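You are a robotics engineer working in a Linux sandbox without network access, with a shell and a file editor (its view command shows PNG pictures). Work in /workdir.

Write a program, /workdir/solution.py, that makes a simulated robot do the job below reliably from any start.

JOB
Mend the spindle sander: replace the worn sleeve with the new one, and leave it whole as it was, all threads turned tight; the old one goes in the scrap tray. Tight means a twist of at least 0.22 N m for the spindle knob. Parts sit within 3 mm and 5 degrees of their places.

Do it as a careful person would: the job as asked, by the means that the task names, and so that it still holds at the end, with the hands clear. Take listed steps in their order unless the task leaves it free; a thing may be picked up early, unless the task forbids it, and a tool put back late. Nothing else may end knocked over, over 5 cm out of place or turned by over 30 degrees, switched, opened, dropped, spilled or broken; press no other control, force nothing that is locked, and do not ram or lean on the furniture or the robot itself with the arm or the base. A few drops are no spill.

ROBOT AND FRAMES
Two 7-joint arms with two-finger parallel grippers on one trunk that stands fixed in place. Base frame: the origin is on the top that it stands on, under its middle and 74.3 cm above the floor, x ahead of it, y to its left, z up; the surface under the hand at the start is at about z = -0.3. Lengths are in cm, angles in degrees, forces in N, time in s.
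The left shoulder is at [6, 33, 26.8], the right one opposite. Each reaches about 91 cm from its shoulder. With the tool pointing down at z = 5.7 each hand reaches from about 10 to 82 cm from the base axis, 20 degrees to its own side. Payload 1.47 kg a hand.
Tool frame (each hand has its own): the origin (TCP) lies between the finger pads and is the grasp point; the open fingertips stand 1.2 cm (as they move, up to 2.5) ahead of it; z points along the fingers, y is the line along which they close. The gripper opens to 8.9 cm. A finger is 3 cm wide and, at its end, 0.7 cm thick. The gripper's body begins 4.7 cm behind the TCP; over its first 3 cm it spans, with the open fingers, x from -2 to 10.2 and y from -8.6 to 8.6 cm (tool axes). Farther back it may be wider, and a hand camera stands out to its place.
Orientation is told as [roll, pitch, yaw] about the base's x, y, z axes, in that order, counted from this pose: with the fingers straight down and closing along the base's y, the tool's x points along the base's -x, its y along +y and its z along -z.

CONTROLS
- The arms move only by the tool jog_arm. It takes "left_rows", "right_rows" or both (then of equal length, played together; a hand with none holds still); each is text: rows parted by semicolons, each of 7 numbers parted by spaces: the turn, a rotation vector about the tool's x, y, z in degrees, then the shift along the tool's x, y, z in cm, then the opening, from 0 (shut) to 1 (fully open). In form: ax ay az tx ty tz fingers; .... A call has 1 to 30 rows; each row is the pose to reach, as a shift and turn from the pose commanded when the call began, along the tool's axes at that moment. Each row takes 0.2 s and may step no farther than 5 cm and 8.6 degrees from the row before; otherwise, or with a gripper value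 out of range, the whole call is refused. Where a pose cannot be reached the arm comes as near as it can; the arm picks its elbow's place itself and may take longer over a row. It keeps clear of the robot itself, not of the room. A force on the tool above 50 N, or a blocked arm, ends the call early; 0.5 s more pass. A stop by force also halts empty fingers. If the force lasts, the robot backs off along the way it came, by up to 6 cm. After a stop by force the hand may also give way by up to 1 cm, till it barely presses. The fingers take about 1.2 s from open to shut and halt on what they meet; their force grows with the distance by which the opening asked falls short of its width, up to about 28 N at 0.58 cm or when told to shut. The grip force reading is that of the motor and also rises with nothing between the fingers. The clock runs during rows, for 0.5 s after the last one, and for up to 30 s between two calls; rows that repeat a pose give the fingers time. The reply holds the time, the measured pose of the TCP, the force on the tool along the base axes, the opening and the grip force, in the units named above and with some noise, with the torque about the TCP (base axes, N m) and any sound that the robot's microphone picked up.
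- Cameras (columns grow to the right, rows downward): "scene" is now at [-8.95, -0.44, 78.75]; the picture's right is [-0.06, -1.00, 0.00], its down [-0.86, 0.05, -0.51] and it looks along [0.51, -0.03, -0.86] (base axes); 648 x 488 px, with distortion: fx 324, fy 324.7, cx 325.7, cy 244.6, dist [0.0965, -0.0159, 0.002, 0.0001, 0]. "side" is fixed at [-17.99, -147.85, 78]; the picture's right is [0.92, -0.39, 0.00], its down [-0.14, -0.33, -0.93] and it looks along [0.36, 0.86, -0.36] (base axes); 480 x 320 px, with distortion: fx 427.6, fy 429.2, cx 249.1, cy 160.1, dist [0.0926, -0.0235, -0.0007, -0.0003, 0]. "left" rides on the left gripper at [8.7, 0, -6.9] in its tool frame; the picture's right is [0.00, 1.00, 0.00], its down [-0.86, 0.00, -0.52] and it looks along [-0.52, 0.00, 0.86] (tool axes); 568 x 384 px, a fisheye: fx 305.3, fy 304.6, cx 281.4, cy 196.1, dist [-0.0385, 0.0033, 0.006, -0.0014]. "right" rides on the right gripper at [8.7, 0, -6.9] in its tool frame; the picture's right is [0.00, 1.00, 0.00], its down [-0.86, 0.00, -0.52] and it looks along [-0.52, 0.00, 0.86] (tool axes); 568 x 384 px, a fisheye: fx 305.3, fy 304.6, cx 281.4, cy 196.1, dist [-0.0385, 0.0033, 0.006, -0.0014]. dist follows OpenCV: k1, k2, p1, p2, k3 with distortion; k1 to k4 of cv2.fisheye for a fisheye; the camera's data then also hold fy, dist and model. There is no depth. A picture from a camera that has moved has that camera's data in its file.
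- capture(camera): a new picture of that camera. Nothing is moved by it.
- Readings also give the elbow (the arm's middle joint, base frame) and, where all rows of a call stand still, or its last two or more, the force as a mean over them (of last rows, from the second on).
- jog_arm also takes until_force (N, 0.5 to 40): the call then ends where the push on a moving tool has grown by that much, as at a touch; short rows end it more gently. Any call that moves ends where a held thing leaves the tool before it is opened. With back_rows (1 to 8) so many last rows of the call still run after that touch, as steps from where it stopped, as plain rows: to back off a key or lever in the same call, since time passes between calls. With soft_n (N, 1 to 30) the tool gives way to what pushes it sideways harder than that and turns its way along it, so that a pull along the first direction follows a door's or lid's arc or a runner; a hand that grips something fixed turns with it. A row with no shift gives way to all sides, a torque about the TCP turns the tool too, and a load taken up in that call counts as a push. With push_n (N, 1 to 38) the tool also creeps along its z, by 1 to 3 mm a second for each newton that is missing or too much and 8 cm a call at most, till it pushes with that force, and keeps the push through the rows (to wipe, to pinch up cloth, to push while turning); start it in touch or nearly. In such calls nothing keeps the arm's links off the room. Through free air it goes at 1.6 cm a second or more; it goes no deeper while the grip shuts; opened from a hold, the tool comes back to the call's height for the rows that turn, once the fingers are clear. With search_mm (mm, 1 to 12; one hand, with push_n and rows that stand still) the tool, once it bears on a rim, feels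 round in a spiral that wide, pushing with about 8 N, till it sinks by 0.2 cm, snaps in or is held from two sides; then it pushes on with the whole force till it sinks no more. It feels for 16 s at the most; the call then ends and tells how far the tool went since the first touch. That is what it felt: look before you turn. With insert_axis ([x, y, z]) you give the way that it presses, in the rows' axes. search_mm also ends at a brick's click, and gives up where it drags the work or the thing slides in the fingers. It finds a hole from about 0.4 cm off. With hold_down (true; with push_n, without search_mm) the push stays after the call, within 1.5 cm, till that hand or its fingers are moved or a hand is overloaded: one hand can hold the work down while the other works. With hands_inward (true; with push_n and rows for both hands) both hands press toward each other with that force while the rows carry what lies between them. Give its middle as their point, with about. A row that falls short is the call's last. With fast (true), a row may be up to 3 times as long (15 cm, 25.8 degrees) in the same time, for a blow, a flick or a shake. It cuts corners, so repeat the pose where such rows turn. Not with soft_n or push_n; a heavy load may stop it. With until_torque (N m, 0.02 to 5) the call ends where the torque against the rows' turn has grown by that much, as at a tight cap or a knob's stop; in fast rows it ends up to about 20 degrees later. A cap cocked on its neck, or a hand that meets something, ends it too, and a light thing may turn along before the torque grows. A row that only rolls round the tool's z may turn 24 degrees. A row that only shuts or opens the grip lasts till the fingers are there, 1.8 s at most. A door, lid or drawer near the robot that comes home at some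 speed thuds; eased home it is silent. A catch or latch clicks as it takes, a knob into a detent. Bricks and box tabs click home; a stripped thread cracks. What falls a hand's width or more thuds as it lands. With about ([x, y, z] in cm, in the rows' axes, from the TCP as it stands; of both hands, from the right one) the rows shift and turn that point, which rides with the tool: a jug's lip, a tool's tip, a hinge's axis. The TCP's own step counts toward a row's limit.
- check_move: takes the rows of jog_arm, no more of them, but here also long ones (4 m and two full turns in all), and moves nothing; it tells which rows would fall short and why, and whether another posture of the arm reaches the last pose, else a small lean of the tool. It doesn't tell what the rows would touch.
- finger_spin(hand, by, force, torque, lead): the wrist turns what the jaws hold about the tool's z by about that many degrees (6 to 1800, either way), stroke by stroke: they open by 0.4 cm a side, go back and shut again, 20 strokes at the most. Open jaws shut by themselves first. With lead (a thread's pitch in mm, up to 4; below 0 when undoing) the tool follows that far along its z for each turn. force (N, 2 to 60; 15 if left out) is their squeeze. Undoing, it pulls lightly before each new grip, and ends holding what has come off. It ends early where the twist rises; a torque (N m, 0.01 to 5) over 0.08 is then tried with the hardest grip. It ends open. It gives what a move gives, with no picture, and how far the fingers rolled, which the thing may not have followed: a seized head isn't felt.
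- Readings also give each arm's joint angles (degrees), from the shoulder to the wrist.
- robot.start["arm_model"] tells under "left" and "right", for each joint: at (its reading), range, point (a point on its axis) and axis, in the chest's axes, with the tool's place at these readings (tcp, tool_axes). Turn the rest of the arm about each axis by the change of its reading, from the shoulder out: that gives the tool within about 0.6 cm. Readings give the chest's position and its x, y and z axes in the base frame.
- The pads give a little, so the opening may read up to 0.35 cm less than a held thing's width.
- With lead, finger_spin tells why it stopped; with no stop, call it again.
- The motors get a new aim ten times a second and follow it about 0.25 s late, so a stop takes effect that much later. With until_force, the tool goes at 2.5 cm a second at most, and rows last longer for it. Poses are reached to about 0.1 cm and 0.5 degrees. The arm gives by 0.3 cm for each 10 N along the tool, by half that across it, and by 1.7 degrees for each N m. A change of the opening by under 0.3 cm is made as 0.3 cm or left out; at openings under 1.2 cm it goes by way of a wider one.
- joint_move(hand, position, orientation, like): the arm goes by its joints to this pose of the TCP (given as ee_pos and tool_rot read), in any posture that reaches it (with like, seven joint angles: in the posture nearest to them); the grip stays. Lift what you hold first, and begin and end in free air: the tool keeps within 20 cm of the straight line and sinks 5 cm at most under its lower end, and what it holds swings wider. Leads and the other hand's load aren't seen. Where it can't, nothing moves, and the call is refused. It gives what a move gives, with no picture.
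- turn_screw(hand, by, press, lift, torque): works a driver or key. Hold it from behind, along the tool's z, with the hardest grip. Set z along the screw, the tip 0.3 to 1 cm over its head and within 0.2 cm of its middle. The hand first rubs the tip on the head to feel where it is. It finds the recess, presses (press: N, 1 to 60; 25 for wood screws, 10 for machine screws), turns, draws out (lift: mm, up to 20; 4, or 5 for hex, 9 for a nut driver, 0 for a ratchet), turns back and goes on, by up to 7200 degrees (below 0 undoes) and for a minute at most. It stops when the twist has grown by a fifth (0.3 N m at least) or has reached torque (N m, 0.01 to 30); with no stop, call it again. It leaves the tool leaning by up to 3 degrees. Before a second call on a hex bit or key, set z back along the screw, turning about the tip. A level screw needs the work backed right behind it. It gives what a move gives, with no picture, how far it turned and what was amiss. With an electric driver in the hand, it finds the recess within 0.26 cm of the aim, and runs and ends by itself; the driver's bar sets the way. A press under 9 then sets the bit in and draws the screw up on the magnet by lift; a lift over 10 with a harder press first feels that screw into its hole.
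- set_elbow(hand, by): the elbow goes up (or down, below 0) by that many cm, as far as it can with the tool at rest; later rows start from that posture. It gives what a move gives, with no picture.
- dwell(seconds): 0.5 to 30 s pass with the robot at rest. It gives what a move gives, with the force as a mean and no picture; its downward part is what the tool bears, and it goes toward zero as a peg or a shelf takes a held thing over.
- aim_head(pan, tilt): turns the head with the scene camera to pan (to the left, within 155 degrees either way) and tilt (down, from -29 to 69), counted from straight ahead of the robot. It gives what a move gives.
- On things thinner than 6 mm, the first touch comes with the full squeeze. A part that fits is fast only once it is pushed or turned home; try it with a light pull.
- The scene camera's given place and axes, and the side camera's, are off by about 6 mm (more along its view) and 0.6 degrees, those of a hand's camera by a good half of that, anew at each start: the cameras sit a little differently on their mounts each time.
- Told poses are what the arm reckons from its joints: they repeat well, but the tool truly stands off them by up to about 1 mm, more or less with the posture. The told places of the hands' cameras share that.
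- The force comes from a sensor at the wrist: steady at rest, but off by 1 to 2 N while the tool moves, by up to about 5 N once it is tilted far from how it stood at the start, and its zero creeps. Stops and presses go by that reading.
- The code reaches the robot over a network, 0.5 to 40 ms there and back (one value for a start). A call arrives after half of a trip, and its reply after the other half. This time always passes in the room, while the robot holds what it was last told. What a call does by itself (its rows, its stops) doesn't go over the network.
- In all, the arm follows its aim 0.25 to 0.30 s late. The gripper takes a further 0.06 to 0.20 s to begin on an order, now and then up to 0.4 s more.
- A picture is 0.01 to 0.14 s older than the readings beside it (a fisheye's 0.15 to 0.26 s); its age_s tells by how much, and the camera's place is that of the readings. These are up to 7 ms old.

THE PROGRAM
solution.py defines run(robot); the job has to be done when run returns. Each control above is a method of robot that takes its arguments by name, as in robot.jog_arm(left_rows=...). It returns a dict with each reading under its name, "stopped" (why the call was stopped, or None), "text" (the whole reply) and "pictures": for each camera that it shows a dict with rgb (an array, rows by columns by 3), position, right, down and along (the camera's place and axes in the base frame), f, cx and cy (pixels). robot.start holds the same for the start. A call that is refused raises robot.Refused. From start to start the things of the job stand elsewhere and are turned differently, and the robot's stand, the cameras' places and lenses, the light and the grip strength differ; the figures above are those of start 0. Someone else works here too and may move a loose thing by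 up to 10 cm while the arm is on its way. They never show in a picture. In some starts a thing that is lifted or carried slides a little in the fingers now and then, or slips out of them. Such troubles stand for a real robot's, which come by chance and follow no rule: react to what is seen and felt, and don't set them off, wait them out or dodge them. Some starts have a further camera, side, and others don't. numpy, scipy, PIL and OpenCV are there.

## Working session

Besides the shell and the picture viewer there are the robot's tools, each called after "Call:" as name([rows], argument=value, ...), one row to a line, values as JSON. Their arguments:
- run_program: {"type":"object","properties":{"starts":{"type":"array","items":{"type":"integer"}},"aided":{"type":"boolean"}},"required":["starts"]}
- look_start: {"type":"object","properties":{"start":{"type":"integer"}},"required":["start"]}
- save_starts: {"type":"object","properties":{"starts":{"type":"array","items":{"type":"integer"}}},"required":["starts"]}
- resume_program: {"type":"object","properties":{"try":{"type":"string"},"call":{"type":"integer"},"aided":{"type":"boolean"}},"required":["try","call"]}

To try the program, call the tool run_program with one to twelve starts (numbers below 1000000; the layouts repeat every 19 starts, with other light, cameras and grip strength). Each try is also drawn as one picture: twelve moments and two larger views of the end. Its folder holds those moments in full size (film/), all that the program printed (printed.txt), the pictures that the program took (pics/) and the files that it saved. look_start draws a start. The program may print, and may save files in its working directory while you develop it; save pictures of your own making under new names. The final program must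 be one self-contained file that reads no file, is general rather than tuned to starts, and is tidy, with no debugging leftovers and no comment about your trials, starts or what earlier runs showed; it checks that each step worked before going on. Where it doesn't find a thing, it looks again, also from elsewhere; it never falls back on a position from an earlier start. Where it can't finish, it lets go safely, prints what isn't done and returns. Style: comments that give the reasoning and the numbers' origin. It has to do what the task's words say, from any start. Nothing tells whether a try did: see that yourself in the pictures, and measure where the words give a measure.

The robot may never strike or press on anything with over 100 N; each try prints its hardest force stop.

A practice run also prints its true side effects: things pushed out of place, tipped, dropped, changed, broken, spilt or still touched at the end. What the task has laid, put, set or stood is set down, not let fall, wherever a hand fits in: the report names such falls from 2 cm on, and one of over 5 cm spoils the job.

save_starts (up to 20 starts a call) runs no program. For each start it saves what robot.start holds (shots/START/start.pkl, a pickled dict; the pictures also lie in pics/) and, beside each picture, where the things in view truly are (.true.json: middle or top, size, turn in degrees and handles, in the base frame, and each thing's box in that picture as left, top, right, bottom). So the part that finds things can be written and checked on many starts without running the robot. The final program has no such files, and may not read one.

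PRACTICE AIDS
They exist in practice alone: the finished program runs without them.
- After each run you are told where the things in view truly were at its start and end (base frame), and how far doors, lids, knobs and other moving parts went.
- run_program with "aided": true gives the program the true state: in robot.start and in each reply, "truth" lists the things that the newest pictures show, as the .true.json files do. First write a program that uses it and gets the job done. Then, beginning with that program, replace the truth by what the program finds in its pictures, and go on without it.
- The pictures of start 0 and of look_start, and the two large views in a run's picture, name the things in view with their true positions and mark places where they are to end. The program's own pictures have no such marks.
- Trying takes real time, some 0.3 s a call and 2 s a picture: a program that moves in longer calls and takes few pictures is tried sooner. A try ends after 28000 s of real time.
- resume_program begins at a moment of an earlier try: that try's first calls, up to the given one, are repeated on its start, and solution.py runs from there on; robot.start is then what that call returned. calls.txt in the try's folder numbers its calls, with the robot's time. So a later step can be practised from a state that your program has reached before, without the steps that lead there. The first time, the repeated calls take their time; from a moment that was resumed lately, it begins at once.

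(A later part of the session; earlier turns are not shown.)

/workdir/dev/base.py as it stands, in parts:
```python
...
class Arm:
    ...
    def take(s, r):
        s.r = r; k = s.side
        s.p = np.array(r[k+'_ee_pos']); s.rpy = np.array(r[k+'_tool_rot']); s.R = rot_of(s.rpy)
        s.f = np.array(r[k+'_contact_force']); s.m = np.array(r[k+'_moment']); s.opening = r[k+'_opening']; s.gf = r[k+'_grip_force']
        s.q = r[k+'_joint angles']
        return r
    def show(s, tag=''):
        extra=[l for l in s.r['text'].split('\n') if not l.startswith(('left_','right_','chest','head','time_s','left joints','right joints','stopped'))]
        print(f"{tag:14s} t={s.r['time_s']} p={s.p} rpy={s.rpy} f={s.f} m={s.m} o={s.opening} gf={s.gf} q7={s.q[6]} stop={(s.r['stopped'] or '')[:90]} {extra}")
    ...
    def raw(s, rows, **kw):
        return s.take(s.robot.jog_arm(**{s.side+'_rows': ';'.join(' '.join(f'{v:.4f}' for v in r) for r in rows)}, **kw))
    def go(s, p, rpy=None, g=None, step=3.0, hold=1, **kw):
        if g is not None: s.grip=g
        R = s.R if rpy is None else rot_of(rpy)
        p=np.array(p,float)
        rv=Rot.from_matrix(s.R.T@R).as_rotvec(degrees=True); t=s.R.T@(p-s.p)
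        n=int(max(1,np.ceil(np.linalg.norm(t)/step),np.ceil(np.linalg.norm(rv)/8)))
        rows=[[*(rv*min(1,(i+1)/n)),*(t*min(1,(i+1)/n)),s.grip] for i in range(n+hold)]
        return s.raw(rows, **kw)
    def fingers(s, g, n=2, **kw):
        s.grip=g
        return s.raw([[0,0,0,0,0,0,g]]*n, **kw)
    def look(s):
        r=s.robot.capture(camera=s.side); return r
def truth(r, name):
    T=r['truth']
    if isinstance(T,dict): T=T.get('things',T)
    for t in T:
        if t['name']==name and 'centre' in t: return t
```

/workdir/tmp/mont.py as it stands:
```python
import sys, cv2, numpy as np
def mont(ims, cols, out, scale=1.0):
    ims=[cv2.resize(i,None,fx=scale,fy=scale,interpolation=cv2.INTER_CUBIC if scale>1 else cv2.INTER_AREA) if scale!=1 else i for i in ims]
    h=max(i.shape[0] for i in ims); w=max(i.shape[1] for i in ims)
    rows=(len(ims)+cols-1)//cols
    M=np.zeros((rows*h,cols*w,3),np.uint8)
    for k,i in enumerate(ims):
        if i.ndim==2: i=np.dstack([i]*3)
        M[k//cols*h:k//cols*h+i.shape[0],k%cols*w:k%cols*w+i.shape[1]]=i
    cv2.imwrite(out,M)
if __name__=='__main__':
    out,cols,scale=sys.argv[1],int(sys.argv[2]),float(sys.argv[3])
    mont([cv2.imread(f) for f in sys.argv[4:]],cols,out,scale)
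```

```bash
cd /workdir; head -c 3000 runs/004_start0/printed.txt | cut -c1-250; tail -n 46 runs/004_start0/calls.txt | tr '\n' '|'; F=($(ls runs/004_start0/pics/*left.png | tail -n 16)); python3 tmp/mont.py tmp/m.png 3 1.1 ${F[1]} ${F[3]} ${F[4]} ${F[5]} ${F[7]} ${F[8]} ${F[9]} ${F[13]} ${F[15]}
```

```text
set            t=217.5 p=[24.08 20.01  2.84] rpy=[ 0.   0.2 45.1] f=[0.1 0.  0.9] m=[-0.03  0.01  0.02] o=3.8 gf=28.1 q7=-70.4 stop=stopped in row 11 (left hand): the force on the tool changed by as much as was asked; the  []
      {'name': 'spindle knob', 'centre': [24.0, 20.0, 1.0], 'yaw': -136.0, 'tilt': 1, 'foot_top_z': [-0.3, 2.3]}
      {'name': 'spindle knob', 'centre': [23.9, 20.0, 0.9], 'yaw': -136.0, 'tilt': 0, 'foot_top_z': [-0.3, 2.2]}
      {'name': 'drum washer', 'centre': [34.0, 0.5, 12.3], 'yaw': -91.0, 'tilt': 0, 'foot_top_z': [11.9, 12.8]}
washer         t=227.9 p=[33.97  0.56 14.08] rpy=[ 0.1  0.1 44.9] f=[-0.2  0.3  0.8] m=[0.   0.02 0.02] o=4.64 gf=27.8 q7=-85.1 stop= []
      {'name': 'drum washer', 'centre': [34.0, 0.5, 12.3], 'yaw': -90.0, 'tilt': 0, 'foot_top_z': [11.9, 12.8]}
lift           t=231.0 p=[33.99  0.54 17.13] rpy=[-0.4 -0.2 44.9] f=[ 0.1  0.3 -0.1] m=[-0.05  0.03  0.01] o=4.64 gf=27.0 q7=-82.1 stop= []
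      {'name': 'drum washer', 'centre': [34.0, 0.5, 15.4], 'yaw': -90.0, 'tilt': 1, 'foot_top_z': [14.9, 15.9]}
      {'name': 'drum washer', 'centre': [34.0, 0.4, 21.3], 'yaw': -90.0, 'tilt': 0, 'foot_top_z': [20.8, 21.8]}
[{'name': 'rubber drum', 'centre': [34.0, 0.5, 8.1], 'size': [3.7, 3.7, 7.6], 'yaw': -91.0, 'tilt': 0, 'foot_top_z': [4.3, 11.8]}, {'name': 'new sleeve', 'centre': [37.9, 17.8, 3.5], 'size': [4.2, 4.2, 7.6], 'yaw': 21.0, 'tilt': 0, 'foot_top_z': [-0.
set            t=239.4 p=[32.06 25.95  2.02] rpy=[ 0.  -0.1 45.4] f=[0.3 0.  0.7] m=[-0.02  0.01  0.03] o=4.64 gf=27.3 q7=-82.3 stop=stopped in row 9 (left hand): the force on the tool changed by as much as was asked; the c []
      {'name': 'drum washer', 'centre': [32.1, 26.0, 0.3], 'yaw': -90.0, 'tilt': 0, 'foot_top_z': [-0.1, 0.8]}
      {'name': 'drum washer', 'centre': [32.1, 26.0, 0.1], 'yaw': -89.0, 'tilt': 0, 'foot_top_z': [-0.3, 0.6]}
      {'name': 'worn sleeve', 'centre': [34.0, 0.5, 8.1], 'yaw': -91.0, 'tilt': 0, 'foot_top_z': [4.3, 11.9]}
sleeve         t=251.1 p=[34.03  0.58 11.52] rpy=[ 0.   0.2 44.9] f=[0.2 0.3 1. ] m=[0.   0.07 0.02] o=3.99 gf=26.3 q7=-88.0 stop= []
      {'name': 'worn sleeve', 'centre': [34.0, 0.5, 8.1], 'yaw': -91.0, 'tilt': 0, 'foot_top_z': [4.3, 11.9]}
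pull        
34 205.0 s jog_arm|35 206.0 s dwell|36 209.4 s jog_arm|37 213.6 s jog_arm|38 214.8 s jog_arm|39 217.5 s jog_arm|40 217.5 s capture|41 219.1 s jog_arm|42 220.7 s jog_arm|43 220.7 s capture|44 222.3 s jog_arm|45 224.7 s jog_arm|46 224.8 s capture|47 226.2 s jog_arm|48 227.9 s jog_arm|49 228.0 s capture|50 231.0 s jog_arm|51 231.0 s capture|52 232.2 s jog_arm|53 232.2 s capture|54 234.9 s jog_arm|55 237.1 s jog_arm|56 239.4 s jog_arm|57 239.5 s capture|58 240.9 s jog_arm|59 242.5 s jog_arm|60 242.5 s capture|61 244.1 s jog_arm|62 246.7 s jog_arm|63 247.9 s jog_arm|64 247.9 s capture|65 249.1 s jog_arm|66 251.1 s jog_arm|67 251.1 s capture|68 252.3 s jog_arm|69 252.3 s capture|70 253.8 s jog_arm|71 253.8 s capture|72 255.8 s jog_arm|73 255.8 s capture|74 258.2 s jog_arm|75 258.2 s capture|76 260.6 s jog_arm|77 260.7 s capture|78 263.1 s jog_arm|79 263.1 s capture|
```

View /workdir/tmp/m.png

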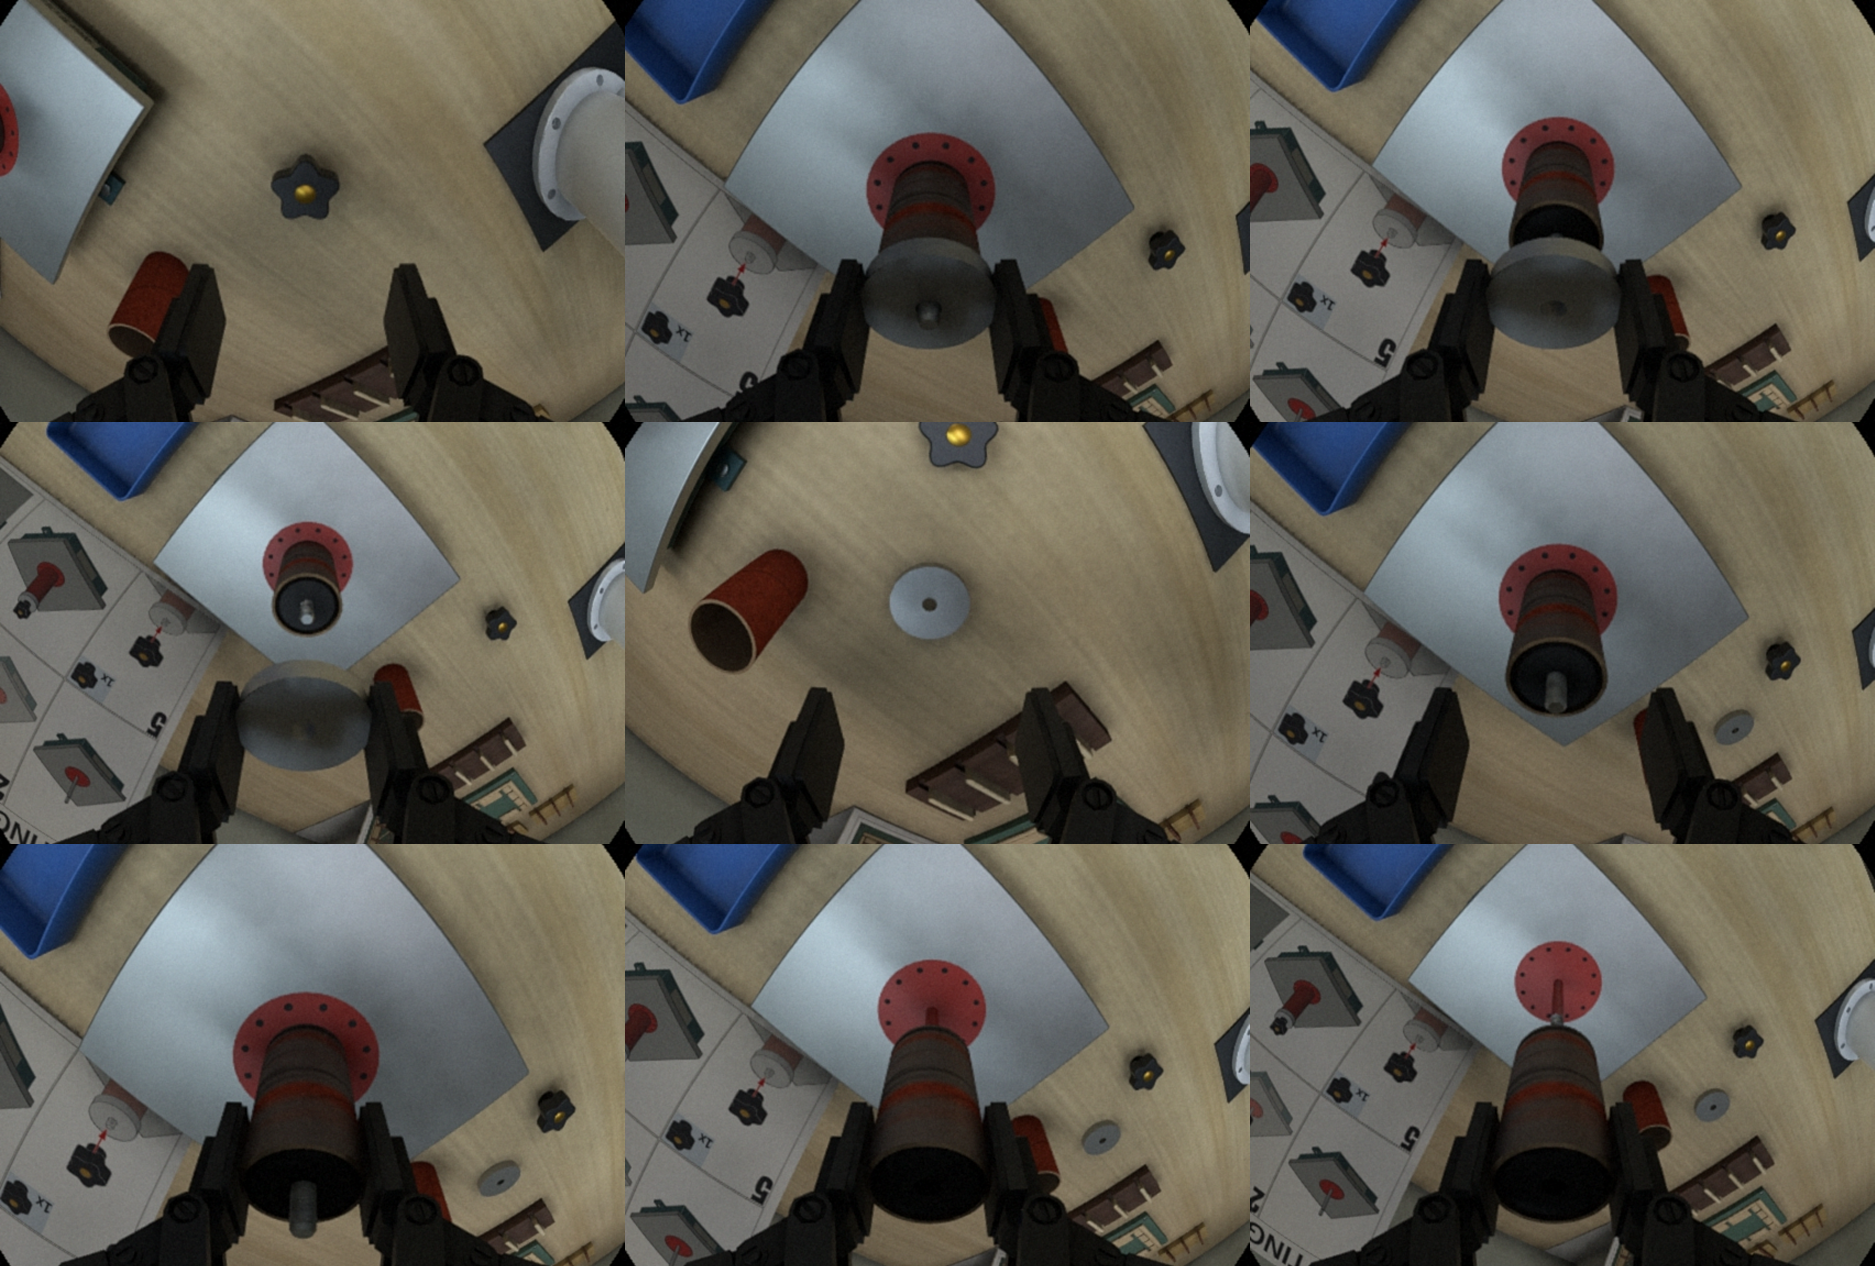

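```bash
cd /workdir; cat > dev/e4.py <<'E'
def run(robot):
    r=robot.dwell(seconds=0.5); robot.start.update(r)
    L,R=Arm(robot,'left'),Arm(robot,'right')
    c=np.array([34.0,0.53]); z0=-0.3
    def T(*names):
        r=L.look()
        for n in names: print('     ',list({k:v for k,v in (truth(r,n) or {}).items() if k!='size'}.values()))
        return r
    for w in (4.3,4.25,4.2,4.15,4.1,4.0):
        L.fingers(0.6); L.go([*c,11.5],[0,0,45])
        L.fingers(w/8.88,3); L.show(f'w{w}')
        L.go([*c,12.7],[0,0,45],step=0.3); L.show('pull'); T('worn sleeve','rubber drum')
        L.go([*c,11.5],[0,0,45],step=0.3)
E
cat dev/base.py dev/e4.py > solution.py
```

```text
(no output)
```

Call:
resume_program(try="004_start0", call=65, aided=true)

```text
start 0: the program ran to its end; ended at 295 s after 37 calls; force stops 0; side effects: sleeve worn is still touched; picture: runs/005_start0/film.png
truly, at the start (base frame, cm): new sleeve middle [37.9, 17.8, 3.5], turned 21.0 degrees; drum washer middle [34.0, 0.5, 12.3], turned -91.0 degrees; spindle knob middle [34.0, 0.4, 14.0], turned -91.0 degrees; worn sleeve middle [34.0, 0.5, 8.1], turned -91.0 degrees; scrap tray top [33.7, -21.5, 0.1], turned -91.0 degrees; leaflet middle [56.5, -19.7, 13.0], turned -85.0 degrees; scrap tray middle [33.7, -21.5, 1.7], turned -91.0 degrees
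truly, at the end (base frame, cm): rubber drum middle [34.0, 0.5, 8.1], turned -90.0 degrees; new sleeve middle [37.9, 17.8, 3.5], turned 21.0 degrees; drum washer middle [32.1, 26.0, 0.1], turned -90.0 degrees; spindle knob middle [24.4, 20.4, 0.9], turned -135.0 degrees; worn sleeve middle [34.0, 0.5, 8.1], turned -92.0 degrees; scrap tray top [33.7, -21.5, 0.1], turned -91.0 degrees; scrap tray middle [33.7, -21.5, 1.7], turned -91.0 degrees; leaflet middle [56.5, -19.7, 13.0], turned -85.0 degrees; pale diagonal middle [36.3, 42.0, 1.6], turned -91.0 degrees; pale diagonal middle [31.8, 42.1, 1.6], turned -91.0 degrees; pale diagonal middle [40.8, 41.9, 1.6], turned -91.0 degrees; diagonal holder middle [38.5, 42.0, 0.5], turned -91.0 degrees; pale diagonal middle [45.3, 41.9, 1.6], turned -91.0 degrees
w4.3           t=254.4 p=[33.96  0.45 11.47] rpy=[ 0.   0.2 45.2] f=[0.1 0.2 0.4] m=[-0.03  0.03  0.01] o=4.24 gf=0.0 q7=-87.6 stop= []
pull           t=256.2 p=[34.03  0.59 12.75] rpy=[ 0.1  0.1 44.7] f=[0.1 0.2 0.3] m=[-0.02  0.03  0.02] o=4.28 gf=0.0 q7=-86.8 stop= []
      ['worn sleeve', [34.0, 0.5, 8.1], -91.0, 0, [4.3, 11.9]]
      ['rubber drum', [34.0, 0.5, 8.1], -91.0, 0, [4.3, 11.8]]
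w4.25          t=262.0 p=[34.07  0.5  11.47] rpy=[ 0.2  0.1 44.8] f=[0.3 0.2 0.5] m=[-0.03  0.06  0.02] o=4.24 gf=0.1 q7=-88.2 stop= []
pull           t=263.8 p=[33.97  0.5  12.75] rpy=[ 0.1  0.2 45.3] f=[0.2 0.  0.3] m=[0.   0.04 0.01] o=4.24 gf=0.1 q7=-86.2 stop= []
      ['worn sleeve', [34.0, 0.5, 8.1], -91.0, 0, [4.3, 11.9]]
      ['rubber drum', [34.0, 0.5, 8.1], -91.0, 0, [4.3, 11.8]]
w4.2           t=269.6 p=[33.99  0.49 11.54] rpy=[ 0.1  0.1 44.8] f=[0.3 0.2 0.2] m=[-0.04  0.04  0.01] o=4.2 gf=1.0 q7=-88.0 stop= []
pull           t=271.2 p=[34.04  0.52 12.74] rpy=[ 0.1  0.1 45.3] f=[0.2 0.  0.2] m=[0.   0.04 0.01] o=4.2 gf=1.2 q7=-86.3 stop= []
      ['worn sleeve', [34.1, 0.5, 9.3], -90.0, 0, [5.5, 13.1]]
      ['rubber drum', [34.0, 0.5, 8.1], -91.0, 0, [4.3, 11.8]]
w4.15          t=277.0 p=[33.98  0.56 11.46] rpy=[ 0.2  0.1 45.2] f=[0.2 0.1 0.5] m=[-0.02  0.04  0.02] o=4.2 gf=0.5 q7=-87.4 stop= []
pull           t=278.8 p=[33.94  0.5  12.71] rpy=[-0.2 -0.2 45.2] f=[0.2 0.1 0.2] m=[-0.01  0.03  0.01] o=4.2 gf=0.0 q7=-85.5 stop= []
      ['worn sleeve', [34.0, 0.5, 9.1], -89.0, 0, [5.3, 12.9]]
      ['rubber drum', [34.0, 0.5, 8.1], -91.0, 0, [4.3, 11.8]]
w4.1           t=284.6 p=[33.97  0.54 11.59] rpy=[ 0.1  0.1 45.3] f=[0.1 0.3 0.5] m=[-0.03  0.04  0.01] o=4.16 gf=1.7 q7=-87.3 stop= []
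pull           t=286.2 p=[33.98  0.57 12.65] rpy=[-0.2 -0.2 44.8] f=[0.1 0.1 0.2] m=[-0.02  0.02  0.02] o=4.16 gf=1.2 q7=-86.0 stop= []
      ['worn sleeve', [34.0, 0.6, 9.1], -91.0, 0, [5.3, 13.0]]
      ['rubber drum', [34.0, 0.5, 8.1], -91.0, 0, [4.3, 11.8]]
w4.0           t=291.6 p=[34.03  0.6  11.57] rpy=[-0.5  0.1 45.2] f=[0.  0.3 0.7] m=[-0.03  0.02  0.01] o=4.12 gf=4.4 q7=-87.0 stop= []
pull           t=293.2 p=[33.97  0.51 12.67] rpy=[ 0.2  0.1 45.2] f=[0.2 0.2 0.4] m=[0.02 0.06 0.01] o=4.12 gf=3.8 q7=-86.2 stop= []
      ['worn sleeve', [34.0, 0.5, 9.2], -91.0, 1, [5.4, 13.0]]
      ['rubber drum', [34.0, 0.5, 8.1], -90.0, 0, [4.3, 11.9]]
```

```bash
cd /workdir; cat > dev/e5.py <<'E'
def run(robot):
    r=robot.dwell(seconds=0.5); robot.start.update(r)
    L,R=Arm(robot,'left'),Arm(robot,'right')
    c=np.array([34.0,0.53]); z0=-0.3
    def T(*names):
        r=L.look()
        for n in names: print('     ',list({k:v for k,v in (truth(r,n) or {}).items() if k!='size'}.values()))
        return r
    for w in (3.9,3.8,3.7,3.6):
        L.fingers(0.6); L.go([*c,11.5],[0,0,45])
        L.fingers(w/8.88,3); 
        L.go([*c,12.7],[0,0,45],step=0.3); L.show(f'w{w}'); T('worn sleeve','rubber drum','spindle knob')
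        L.go([*c,11.5],[0,0,45],step=0.3)
    L.fingers(0.6); L.fingers(3.95/8.88,3)
    L.go([*c,24],[0,0,45],step=0.5); L.show('out'); T('worn sleeve','rubber drum')
    R.take(L.r); R.go([25,-55,38],[0,0,0]); L.take(R.r)
    L.go([33.7,-21.5,24],[0,0,0]); L.go([33.7,-21.5,9],[0,0,0]); L.go([33.7,-21.5,6],[0,0,0],step=0.15,until_force=2); L.show('tray'); T('worn sleeve')
    L.fingers(0.65); L.go([33.7,-21.5,24],[0,0,0]); T('worn sleeve')
    L.go([*c,24],[0,0,0]); T('rubber drum'); L.go([*c,17],[0,0,0]); T('rubber drum');L.go([*c,22],[0,0,0]);
    L.go([37.9,17.8,20],[0,0,45]); T('new sleeve');L.go([37.9,17.8,12],[0,0,45]); T('new sleeve'); L.go([37.9,17.8,7.3],[0,0,45]); L.fingers(3.95/8.88,3); L.show('new'); T('new sleeve')
    L.go([37.9,17.8,24],[0,0,45]); L.go([*c,24],[0,0,45]); T('new sleeve'); L.go([*c,20.2],[0,0,45]); L.go([*c,20.2],[0,0,45]);T('new sleeve')
    L.go([*c,17],[0,0,45],step=0.15,until_force=2); L.show('in'); T('new sleeve')
    L.go([*c,11],[0,0,45],step=0.25,until_force=2); L.show('in'); T('new sleeve','spindle knob')
E
cat dev/base.py dev/e5.py > solution.py
```

```text
(no output)
```

Call:
resume_program(try="004_start0", call=65, aided=true)

```text
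start 0: the program ran to its end; ended at 331 s after 59 calls; force stops 0; side effects: sleeve new is still touched; picture: runs/006_start0/film.png
truly, at the start (base frame, cm): new sleeve middle [37.9, 17.8, 3.5], turned 21.0 degrees; drum washer middle [34.0, 0.5, 12.3], turned -91.0 degrees; spindle knob middle [34.0, 0.4, 14.0], turned -91.0 degrees; worn sleeve middle [34.0, 0.5, 8.1], turned -91.0 degrees; scrap tray top [33.7, -21.5, 0.1], turned -91.0 degrees; leaflet middle [56.5, -19.7, 13.0], turned -85.0 degrees; scrap tray middle [33.7, -21.5, 1.7], turned -91.0 degrees
truly, at the end (base frame, cm): rubber drum middle [34.0, 0.5, 8.1], turned -91.0 degrees; new sleeve middle [34.0, 0.5, 8.1], turned 21.0 degrees; drum washer middle [32.1, 26.0, 0.1], turned -90.0 degrees; spindle knob middle [24.4, 20.4, 0.9], turned -135.0 degrees; worn sleeve middle [33.8, -21.5, 3.9], turned -137.0 degrees; scrap tray top [33.7, -21.5, 0.1], turned -91.0 degrees; scrap tray middle [33.7, -21.5, 1.7], turned -91.0 degrees; leaflet middle [56.5, -19.7, 13.0], turned -85.0 degrees; pale diagonal middle [36.3, 42.0, 1.6], turned -91.0 degrees; pale diagonal middle [31.8, 42.1, 1.6], turned -91.0 degrees; pale diagonal middle [40.8, 41.9, 1.6], turned -91.0 degrees; diagonal holder middle [38.5, 42.0, 0.5], turned -91.0 degrees; pale diagonal middle [45.3, 41.9, 1.6], turned -91.0 degrees
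8.1], -91.0, 0, [4.3, 11.8]]
      ['spindle knob', [24.4, 20.4, 0.9], -135.0, 0, [-0.3, 2.2]]
w3.7           t=271.4 p=[34.01  0.54 12.73] rpy=[-0.1  0.  45. ] f=[0.3 0.1 0.3] m=[0.   0.06 0.01] o=4.03 gf=14.0 q7=-86.3 stop= []
      ['worn sleeve', [34.1, 0.5, 9.3], -91.0, 0, [5.5, 13.1]]
      ['rubber drum', [34.0, 0.5, 8.1], -92.0, 0, [4.3, 11.8]]
      ['spindle knob', [24.4, 20.4, 0.9], -135.0, 0, [-0.3, 2.2]]
w3.6           t=278.8 p=[33.97  0.53 12.68] rpy=[-0.1  0.1 45. ] f=[ 0.1  0.1 -0.8] m=[0.   0.03 0.  ] o=3.99 gf=16.3 q7=-86.2 stop= []
      ['worn sleeve', [34.0, 0.5, 9.2], -91.0, 0, [5.4, 13.0]]
      ['rubber drum', [34.0, 0.5, 9.2], -91.0, 0, [5.4, 13.0]]
      ['spindle knob', [24.4, 20.4, 0.9], -135.0, 0, [-0.3, 2.2]]
out            t=289.4 p=[34.04  0.5  24.03] rpy=[-0.1  0.1 45. ] f=[0.1 0.2 0.3] m=[-0.03  0.03  0.01] o=4.12 gf=4.2 q7=-80.8 stop= []
      ['worn sleeve', [34.1, 0.5, 20.7], -91.0, 0, [16.8, 24.5]]
      ['rubber drum', [34.0, 0.5, 8.1], -91.0, 0, [4.3, 11.8]]
tray           t=299.2 p=[ 33.78 -21.49   7.33] rpy=[-0.2 -0.1  0.3] f=[0.  0.4 1.1] m=[-0.07  0.02  0.02] o=4.12 gf=4.5 q7=-128.6 stop=stopped in row 14 (left hand): the force on the tool changed by as much as was asked; the  []
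      ['worn sleeve', [33.8, -21.5, 3.9], -137.0, 0, [0.1, 7.7]]
      ['worn sleeve', [33.8, -21.5, 3.9], -137.0, 0, [0.1, 7.7]]
      ['rubber drum', [34.0, 0.5, 8.1], -91.0, 0, [4.3, 11.8]]
      ['rubber drum', [34.0, 0.5, 8.1], -91.0, 0, [4.3, 11.8]]
      ['new sleeve', [37.9, 17.8, 3.5], 21.0, 0, [-0.3, 7.3]]
      ['new sleeve', [37.9, 17.8, 3.5], 21.0, 0, [-0.3, 7.3]]
new            t=314.2 p=[37.9  17.8   7.37] rpy=[ 0.   0.1 44.6] f=[0.1 0.4 1. ] m=[-0.07  0.02  0.02] o=4.12 gf=5.9 q7=-103.2 stop= []
      ['new sleeve', [37.9, 17.8, 3.5], 21.0, 0, [-0.3, 7.3]]
      ['new sleeve', [34.0, 0.4, 20.0], 21.0, 0, [16.2, 23.8]]
      ['new sleeve', [34.0, 0.4, 16.3], 21.0, 0, [12.5, 20.1]]
in             t=325.7 p=[33.99  0.6  17.02] rpy=[ 0.   0.1 45.1] f=[0.2 0.3 0.3] m=[-0.05  0.03  0.02] o=4.12 gf=5.9 q7=-84.0 stop= []
      ['new sleeve', [34.0, 0.5, 13.2], 21.0, 0, [9.4, 17.0]]
in             t=330.8 p=[33.99  0.53 11.94] rpy=[ 0.   0.1 45.1] f=[0.3 0.3 0.2] m=[-0.04  0.07  0.01] o=4.12 gf=5.3 q7=-86.4 stop=stopped in row 23 (left hand): the force on the tool changed by as much as was asked; the  []
      ['new sleeve', [34.0, 0.5, 8.1], 21.0, 0, [4.3, 11.9]]
      ['spindle knob', [24.4, 20.4, 0.9], -135.0, 0, [-0.3, 2.2]]
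```

```bash
cd /workdir; head -n 8 runs/006_start0/printed.txt | cut -c1-200; tail -n 2 runs/006_start0/calls.txt; cat > dev/e6.py <<'E'
def run(robot):
    r=robot.dwell(seconds=0.5); robot.start.update(r)
    L,R=Arm(robot,'left'),Arm(robot,'right')
    c=np.array([34.0,0.53]); z0=-0.3
    def T(*names):
        r=L.look()
        for n in names: print('     ',list({k:v for k,v in (truth(r,n) or {}).items() if k!='size'}.values()))
        return r
    L.fingers(0.75); L.go([*c,22],[0,0,45]); w=[32.1,26.0]
    L.go([*w,22],[0,0,45]); L.go([*w,6],[0,0,45]); T('drum washer'); L.go([*w,2.15],[0,0,45],step=1); L.fingers(0,3); L.show('w'); T('drum washer')
    L.go([*w,20],[0,0,45]); L.go([*c,20],[0,0,45]); T('drum washer'); L.go([*c,17],[0,0,45]);T('drum washer')
    L.go([*(c+[0.3,0]),17],[0,0,45]); L.go([*(c+[0.3,0]),14],[0,0,45],step=0.1,until_force=2); L.show('off touch'); T('drum washer')
    L.raw([[0,0,0,0,0,0,0]]*3,push_n=5,search_mm=5); L.show('search'); print(L.r['stopped']); T('drum washer')
    L.go([*L.p[:2],14],[0,0,45],step=0.1,until_force=2); L.show('seat'); T('drum washer')
    L.fingers(0.7); L.go([*c,22],[0,0,45]); k=[24.4,20.4]
    L.go([*k,22],[0,0,45]); L.go([*k,7],[0,0,45]); r=T('spindle knob'); t=truth(r,'spindle knob'); a=np.radians(t['yaw']); k=np.array(t['centre'][:2])-0.15*np.array([np.cos(a),np.sin(a)])
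    L.go([*k,2.8],[0,0,45],step=1); L.fingers(0,3); L.show('k'); T('spindle knob')
    L.go([*k,22],[0,0,45]); L.go([*c,22],[0,0,200]); L.go([*c,18],[0,0,200]);L.go([*c,18],[0,0,200]); T('spindle knob')
    L.go([*c,15],[0,0,200],step=0.1,until_force=2); L.show('touch'); T('spindle knob')
    L.raw([[0,0,10*(i+1),0,0,0,0] for i in range(18)],push_n=4,until_torque=0.15); L.show('turn'); T('spindle knob')
    L.raw([[0,0,0,0,0,-0.05*(i+1),0] for i in range(8)],until_force=7); L.show('pull'); T('spindle knob')
E
cat dev/base.py dev/e6.py > solution.py
```

```text
w3.9           t=256.1 p=[34.    0.51 12.72] rpy=[ 0.1  0.2 44.7] f=[-0.1  0.3  0.4] m=[0.   0.07 0.02] o=4.07 gf=7.2 q7=-86.9 stop= []
      ['worn sleeve', [34.1, 0.6, 9.3], -91.0, 0, [5.5, 13.1]]
      ['rubber drum', [34.0, 0.6, 8.1], -92.0, 0, [4.3, 11.8]]
      ['spindle knob', [24.4, 20.4, 0.9], -135.0, 0, [-0.3, 2.2]]
w3.8           t=263.9 p=[34.01  0.54 12.74] rpy=[ 0.1  0.2 45.3] f=[ 0.  -0.3  0.6] m=[-0.02  0.06  0.02] o=4.07 gf=10.7 q7=-86.3 stop= []
      ['worn sleeve', [34.1, 0.6, 9.4], -90.0, 0, [5.6, 13.2]]
      ['rubber drum', [34.0, 0.5, 8.1], -91.0, 0, [4.3, 11.8]]
      ['spindle knob', [24.4, 20.4, 0.9], -135.0, 0, [-0.3, 2.2]]
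123 330.8 s jog_arm
124 330.9 s capture
```

Call:
resume_program(try="006_start0", call=123, aided=true)

```text
start 0: the program crashed; ended at 350 s after 16 calls; force stops 0; side effects: sleeve washer is still touched; picture: runs/007_start0/film.png
truly, at the start (base frame, cm): new sleeve middle [37.9, 17.8, 3.5], turned 21.0 degrees; drum washer middle [34.0, 0.5, 12.3], turned -91.0 degrees; spindle knob middle [34.0, 0.4, 14.0], turned -91.0 degrees; worn sleeve middle [34.0, 0.5, 8.1], turned -91.0 degrees; scrap tray top [33.7, -21.5, 0.1], turned -91.0 degrees; leaflet middle [56.5, -19.7, 13.0], turned -85.0 degrees; scrap tray middle [33.7, -21.5, 1.7], turned -91.0 degrees
truly, at the end (base frame, cm): rubber drum middle [34.0, 0.5, 8.1], turned -91.0 degrees; new sleeve middle [34.0, 0.5, 8.1], turned 15.0 degrees; drum washer middle [34.3, 0.5, 15.0], turned -90.0 degrees; spindle knob middle [24.4, 20.4, 0.9], turned -135.0 degrees; worn sleeve middle [33.8, -21.5, 3.9], turned -136.0 degrees; scrap tray top [33.7, -21.5, 0.1], turned -91.0 degrees; scrap tray middle [33.7, -21.5, 1.7], turned -91.0 degrees; leaflet middle [56.5, -19.7, 13.0], turned -85.0 degrees; pale diagonal middle [36.3, 42.0, 1.6], turned -91.0 degrees; pale diagonal middle [31.8, 42.1, 1.6], turned -91.0 degrees; pale diagonal middle [40.8, 41.9, 1.6], turned -91.0 degrees; diagonal holder middle [38.5, 42.0, 0.5], turned -91.0 degrees
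      ['drum washer', [32.1, 26.0, 0.1], -90.0, 0, [-0.3, 0.6]]
w              t=343.1 p=[32.07 26.02  2.15] rpy=[-0.2  0.1 44.9] f=[0.1 0.5 0.7] m=[-0.06  0.05  0.02] o=4.64 gf=27.4 q7=-99.4 stop= []
      ['drum washer', [32.1, 26.0, 0.1], -90.0, 0, [-0.3, 0.6]]
      ['drum washer', [33.9, 0.4, 18.0], -90.0, 0, [17.6, 18.5]]
      ['drum washer', [34.0, 0.5, 15.0], -90.0, 0, [14.5, 15.5]]
Traceback (most recent call last):
  File "solution.py", line 55, in run
    L.go([*(c+[0.3,0]),17],[0,0,45]); L.go([*(c+[0.3,0]),14],[0,0,45],step=0.1,until_force=2); L.show('off touch'); T('drum washer')
                                      ~~~~^^^^^^^^^^^^^^^^^^^^^^^^^^^^^^^^^^^^^^^^^^^^^^^^^^^
  File "solution.py", line 33, in go
    return s.raw(rows, **kw)
           ~~~~~^^^^^^^^^^^^
  File "solution.py", line 25, in raw
    return s.take(s.robot.jog_arm(**{s.side+'_rows': ';'.join(' '.join(f'{v:.4f}' for v in r) for r in rows)}, **kw))
                  ~~~~~~~~~~~~~~~^^^^^^^^^^^^^^^^^^^^^^^^^^^^^^^^^^^^^^^^^^^^^^^^^^^^^^^^^^^^^^^^^^^^^^^^^^^^^^^^^^^
Refused: the rows must be a list of 1 to 30 entries
```

```bash
cd /workdir; sed -i 's/n=int(max(1,np.ceil(np.linalg.norm(t)\/step),/n=int(max(1,min(29,np.ceil(np.linalg.norm(t)\/step)),/' dev/base.py; cat dev/base.py dev/e6.py > solution.py
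```

```text
(no output)
```

Call:
resume_program(try="006_start0", call=123, aided=true)

```text
start 0: the program ran to its end; ended at 402 s after 40 calls; force stops 0; side effects: sleeve knob is still touched; picture: runs/008_start0/film.png
truly, at the start (base frame, cm): new sleeve middle [37.9, 17.8, 3.5], turned 21.0 degrees; drum washer middle [34.0, 0.5, 12.3], turned -91.0 degrees; spindle knob middle [34.0, 0.4, 14.0], turned -91.0 degrees; worn sleeve middle [34.0, 0.5, 8.1], turned -91.0 degrees; scrap tray top [33.7, -21.5, 0.1], turned -91.0 degrees; leaflet middle [56.5, -19.7, 13.0], turned -85.0 degrees; scrap tray middle [33.7, -21.5, 1.7], turned -91.0 degrees
truly, at the end (base frame, cm): rubber drum middle [34.0, 0.5, 8.1], turned -91.0 degrees; new sleeve middle [34.0, 0.5, 8.1], turned 15.0 degrees; drum washer middle [34.3, 23.8, 0.1], turned -91.0 degrees; spindle knob middle [33.9, 0.5, 14.6], turned -161.0 degrees; worn sleeve middle [33.8, -21.5, 3.9], turned -136.0 degrees; scrap tray top [33.7, -21.5, 0.1], turned -91.0 degrees; scrap tray middle [33.7, -21.5, 1.7], turned -91.0 degrees; leaflet middle [56.5, -19.7, 13.0], turned -85.0 degrees; pale diagonal middle [36.3, 42.0, 1.6], turned -91.0 degrees; pale diagonal middle [31.8, 42.1, 1.6], turned -91.0 degrees; pale diagonal middle [40.8, 41.9, 1.6], turned -91.0 degrees; diagonal holder middle [38.5, 42.0, 0.5], turned -91.0 degrees
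      ['drum washer', [32.1, 26.0, 0.1], -90.0, 0, [-0.3, 0.6]]
w              t=343.1 p=[32.03 26.05  2.14] rpy=[-0.1  0.2 44.9] f=[0.2 0.2 0.7] m=[-0.03  0.07  0.02] o=4.64 gf=27.1 q7=-99.5 stop= []
      ['drum washer', [32.0, 26.0, 0.1], -90.0, 0, [-0.3, 0.6]]
      ['drum washer', [34.3, 23.8, 0.1], -91.0, 0, [-0.3, 0.6]]
      ['drum washer', [34.3, 23.8, 0.1], -91.0, 0, [-0.3, 0.6]]
off touch      t=352.5 p=[34.26  0.44 15.95] rpy=[-0.2 -0.3 45. ] f=[-0.1  0.7  0.5] m=[-0.08  0.02  0.02] o=0.0 gf=16.4 q7=-84.5 stop=stopped in row 12 (left hand): the force on the tool changed by as much as was asked; the  []
      ['drum washer', [34.3, 23.8, 0.1], -91.0, 0, [-0.3, 0.6]]
search         t=369.7 p=[34.61  0.71 15.97] rpy=[-0.2 -0.1 44.9] f=[-1.1  2.   6. ] m=[-0.05  0.09  0.01] o=0.0 gf=16.5 q7=-85.5 stop= ['the left tool went since the first touch: [0.35, 0.25, 0.0]']
None
      ['drum washer', [34.3, 23.8, 0.1], -91.0, 0, [-0.3, 0.6]]
seat           t=370.9 p=[34.6   0.72 15.97] rpy=[-0.2 -0.1 44.9] f=[-0.1  0.6  1.7] m=[-0.05  0.04  0.01] o=0.0 gf=16.7 q7=-85.4 stop=stopped in row 3 (left hand): the force on the tool changed by as much as was asked; the c []
      ['drum washer', [34.3, 23.8, 0.1], -91.0, 0, [-0.3, 0.6]]
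      ['spindle knob', [24.4, 20.4, 0.9], -135.0, 0, [-0.3, 2.2]]
k              t=382.1 p=[24.53 20.48  2.83] rpy=[-0.2  0.4 45.4] f=[0.2 0.6 0.5] m=[-0.06  0.04  0.02] o=3.8 gf=27.4 q7=-82.1 stop= []
      ['spindle knob', [24.5, 20.4, 1.0], -135.0, 0, [-0.3, 2.2]]
      ['spindle knob', [34.2, 0.5, 16.1], 19.0, 1, [14.8, 17.4]]
touch          t=395.1 p=[33.96  0.51 16.57] rpy=[  -0.3   -0.2 -160. ] f=[-0.1  0.2  0.4] m=[0.02 0.02 0.01] o=3.8 gf=27.1 q7=68.5 stop=stopped in row 16 (left hand): the force on the tool changed by as much as was asked; the  []
      ['spindle knob', [34.1, 0.6, 14.7], 19.0, 0, [13.4, 15.9]]
turn           t=400.1 p=[33.97  0.54 16.52] rpy=[-0.2  0.1 19.7] f=[-2.7  2.3  3. ] m=[-0.07  0.04  0.05] o=3.8 gf=27.6 q7=-111.8 stop= []
      ['spindle knob', [33.9, 0.5, 14.6], -161.0, 0, [13.4, 15.9]]
pull           t=402.3 p=[33.97  0.54 16.52] rpy=[-0.2  0.2 19.7] f=[-2.3 -0.1 -3.9] m=[-0.11  0.02  0.  ] o=3.8 gf=27.0 q7=-111.8 stop= []
      ['spindle knob', [33.9, 0.5, 14.6], -161.0, 0, [13.4, 15.9]]
```

```bash
cd /workdir; tail -n 41 runs/008_start0/calls.txt | tr '\n' '|'; echo; tail -n 17 runs/007_start0/calls.txt | tr '\n' '|'; F=($(ls runs/008_start0/pics/*left.png | tail -n 13)); G=($(ls runs/006_start0/pics/*left.png | tail -n 12)); python3 tmp/mont.py tmp/m.png 3 1.1 ${F[0]} ${F[1]} ${F[2]} ${F[7]} ${F[9]} ${G[2]} ${G[6]} ${G[7]} ${G[9]}
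```

```text
123 330.8 s jog_arm|124 331.8 s dwell|125 333.4 s jog_arm|126 335.0 s jog_arm|127 337.6 s jog_arm|128 339.7 s jog_arm|129 339.7 s capture|130 341.3 s jog_arm|131 343.1 s jog_arm|132 343.2 s capture|133 344.8 s jog_arm|134 347.4 s jog_arm|135 347.4 s capture|136 348.4 s jog_arm|137 348.5 s capture|138 349.5 s jog_arm|139 352.5 s jog_arm|140 352.5 s capture|141 369.7 s jog_arm|142 369.7 s capture|143 370.9 s jog_arm|144 370.9 s capture|145 372.9 s jog_arm|146 374.3 s jog_arm|147 376.7 s jog_arm|148 378.5 s jog_arm|149 378.5 s capture|150 380.3 s jog_arm|151 382.1 s jog_arm|152 382.1 s capture|153 384.4 s jog_arm|154 389.1 s jog_arm|155 390.3 s jog_arm|156 391.3 s jog_arm|157 391.4 s capture|158 395.1 s jog_arm|159 395.1 s capture|160 400.1 s jog_arm|161 400.1 s capture|162 402.3 s jog_arm|163 402.4 s capture|
122 325.7 s capture|123 330.8 s jog_arm|124 331.8 s dwell|125 333.4 s jog_arm|126 335.0 s jog_arm|127 337.6 s jog_arm|128 339.7 s jog_arm|129 339.7 s capture|130 341.4 s jog_arm|131 343.1 s jog_arm|132 343.2 s capture|133 345.2 s jog_arm|134 347.8 s jog_arm|135 347.8 s capture|136 349.0 s jog_arm|137 349.0 s capture|138 350.0 s jog_arm|
```

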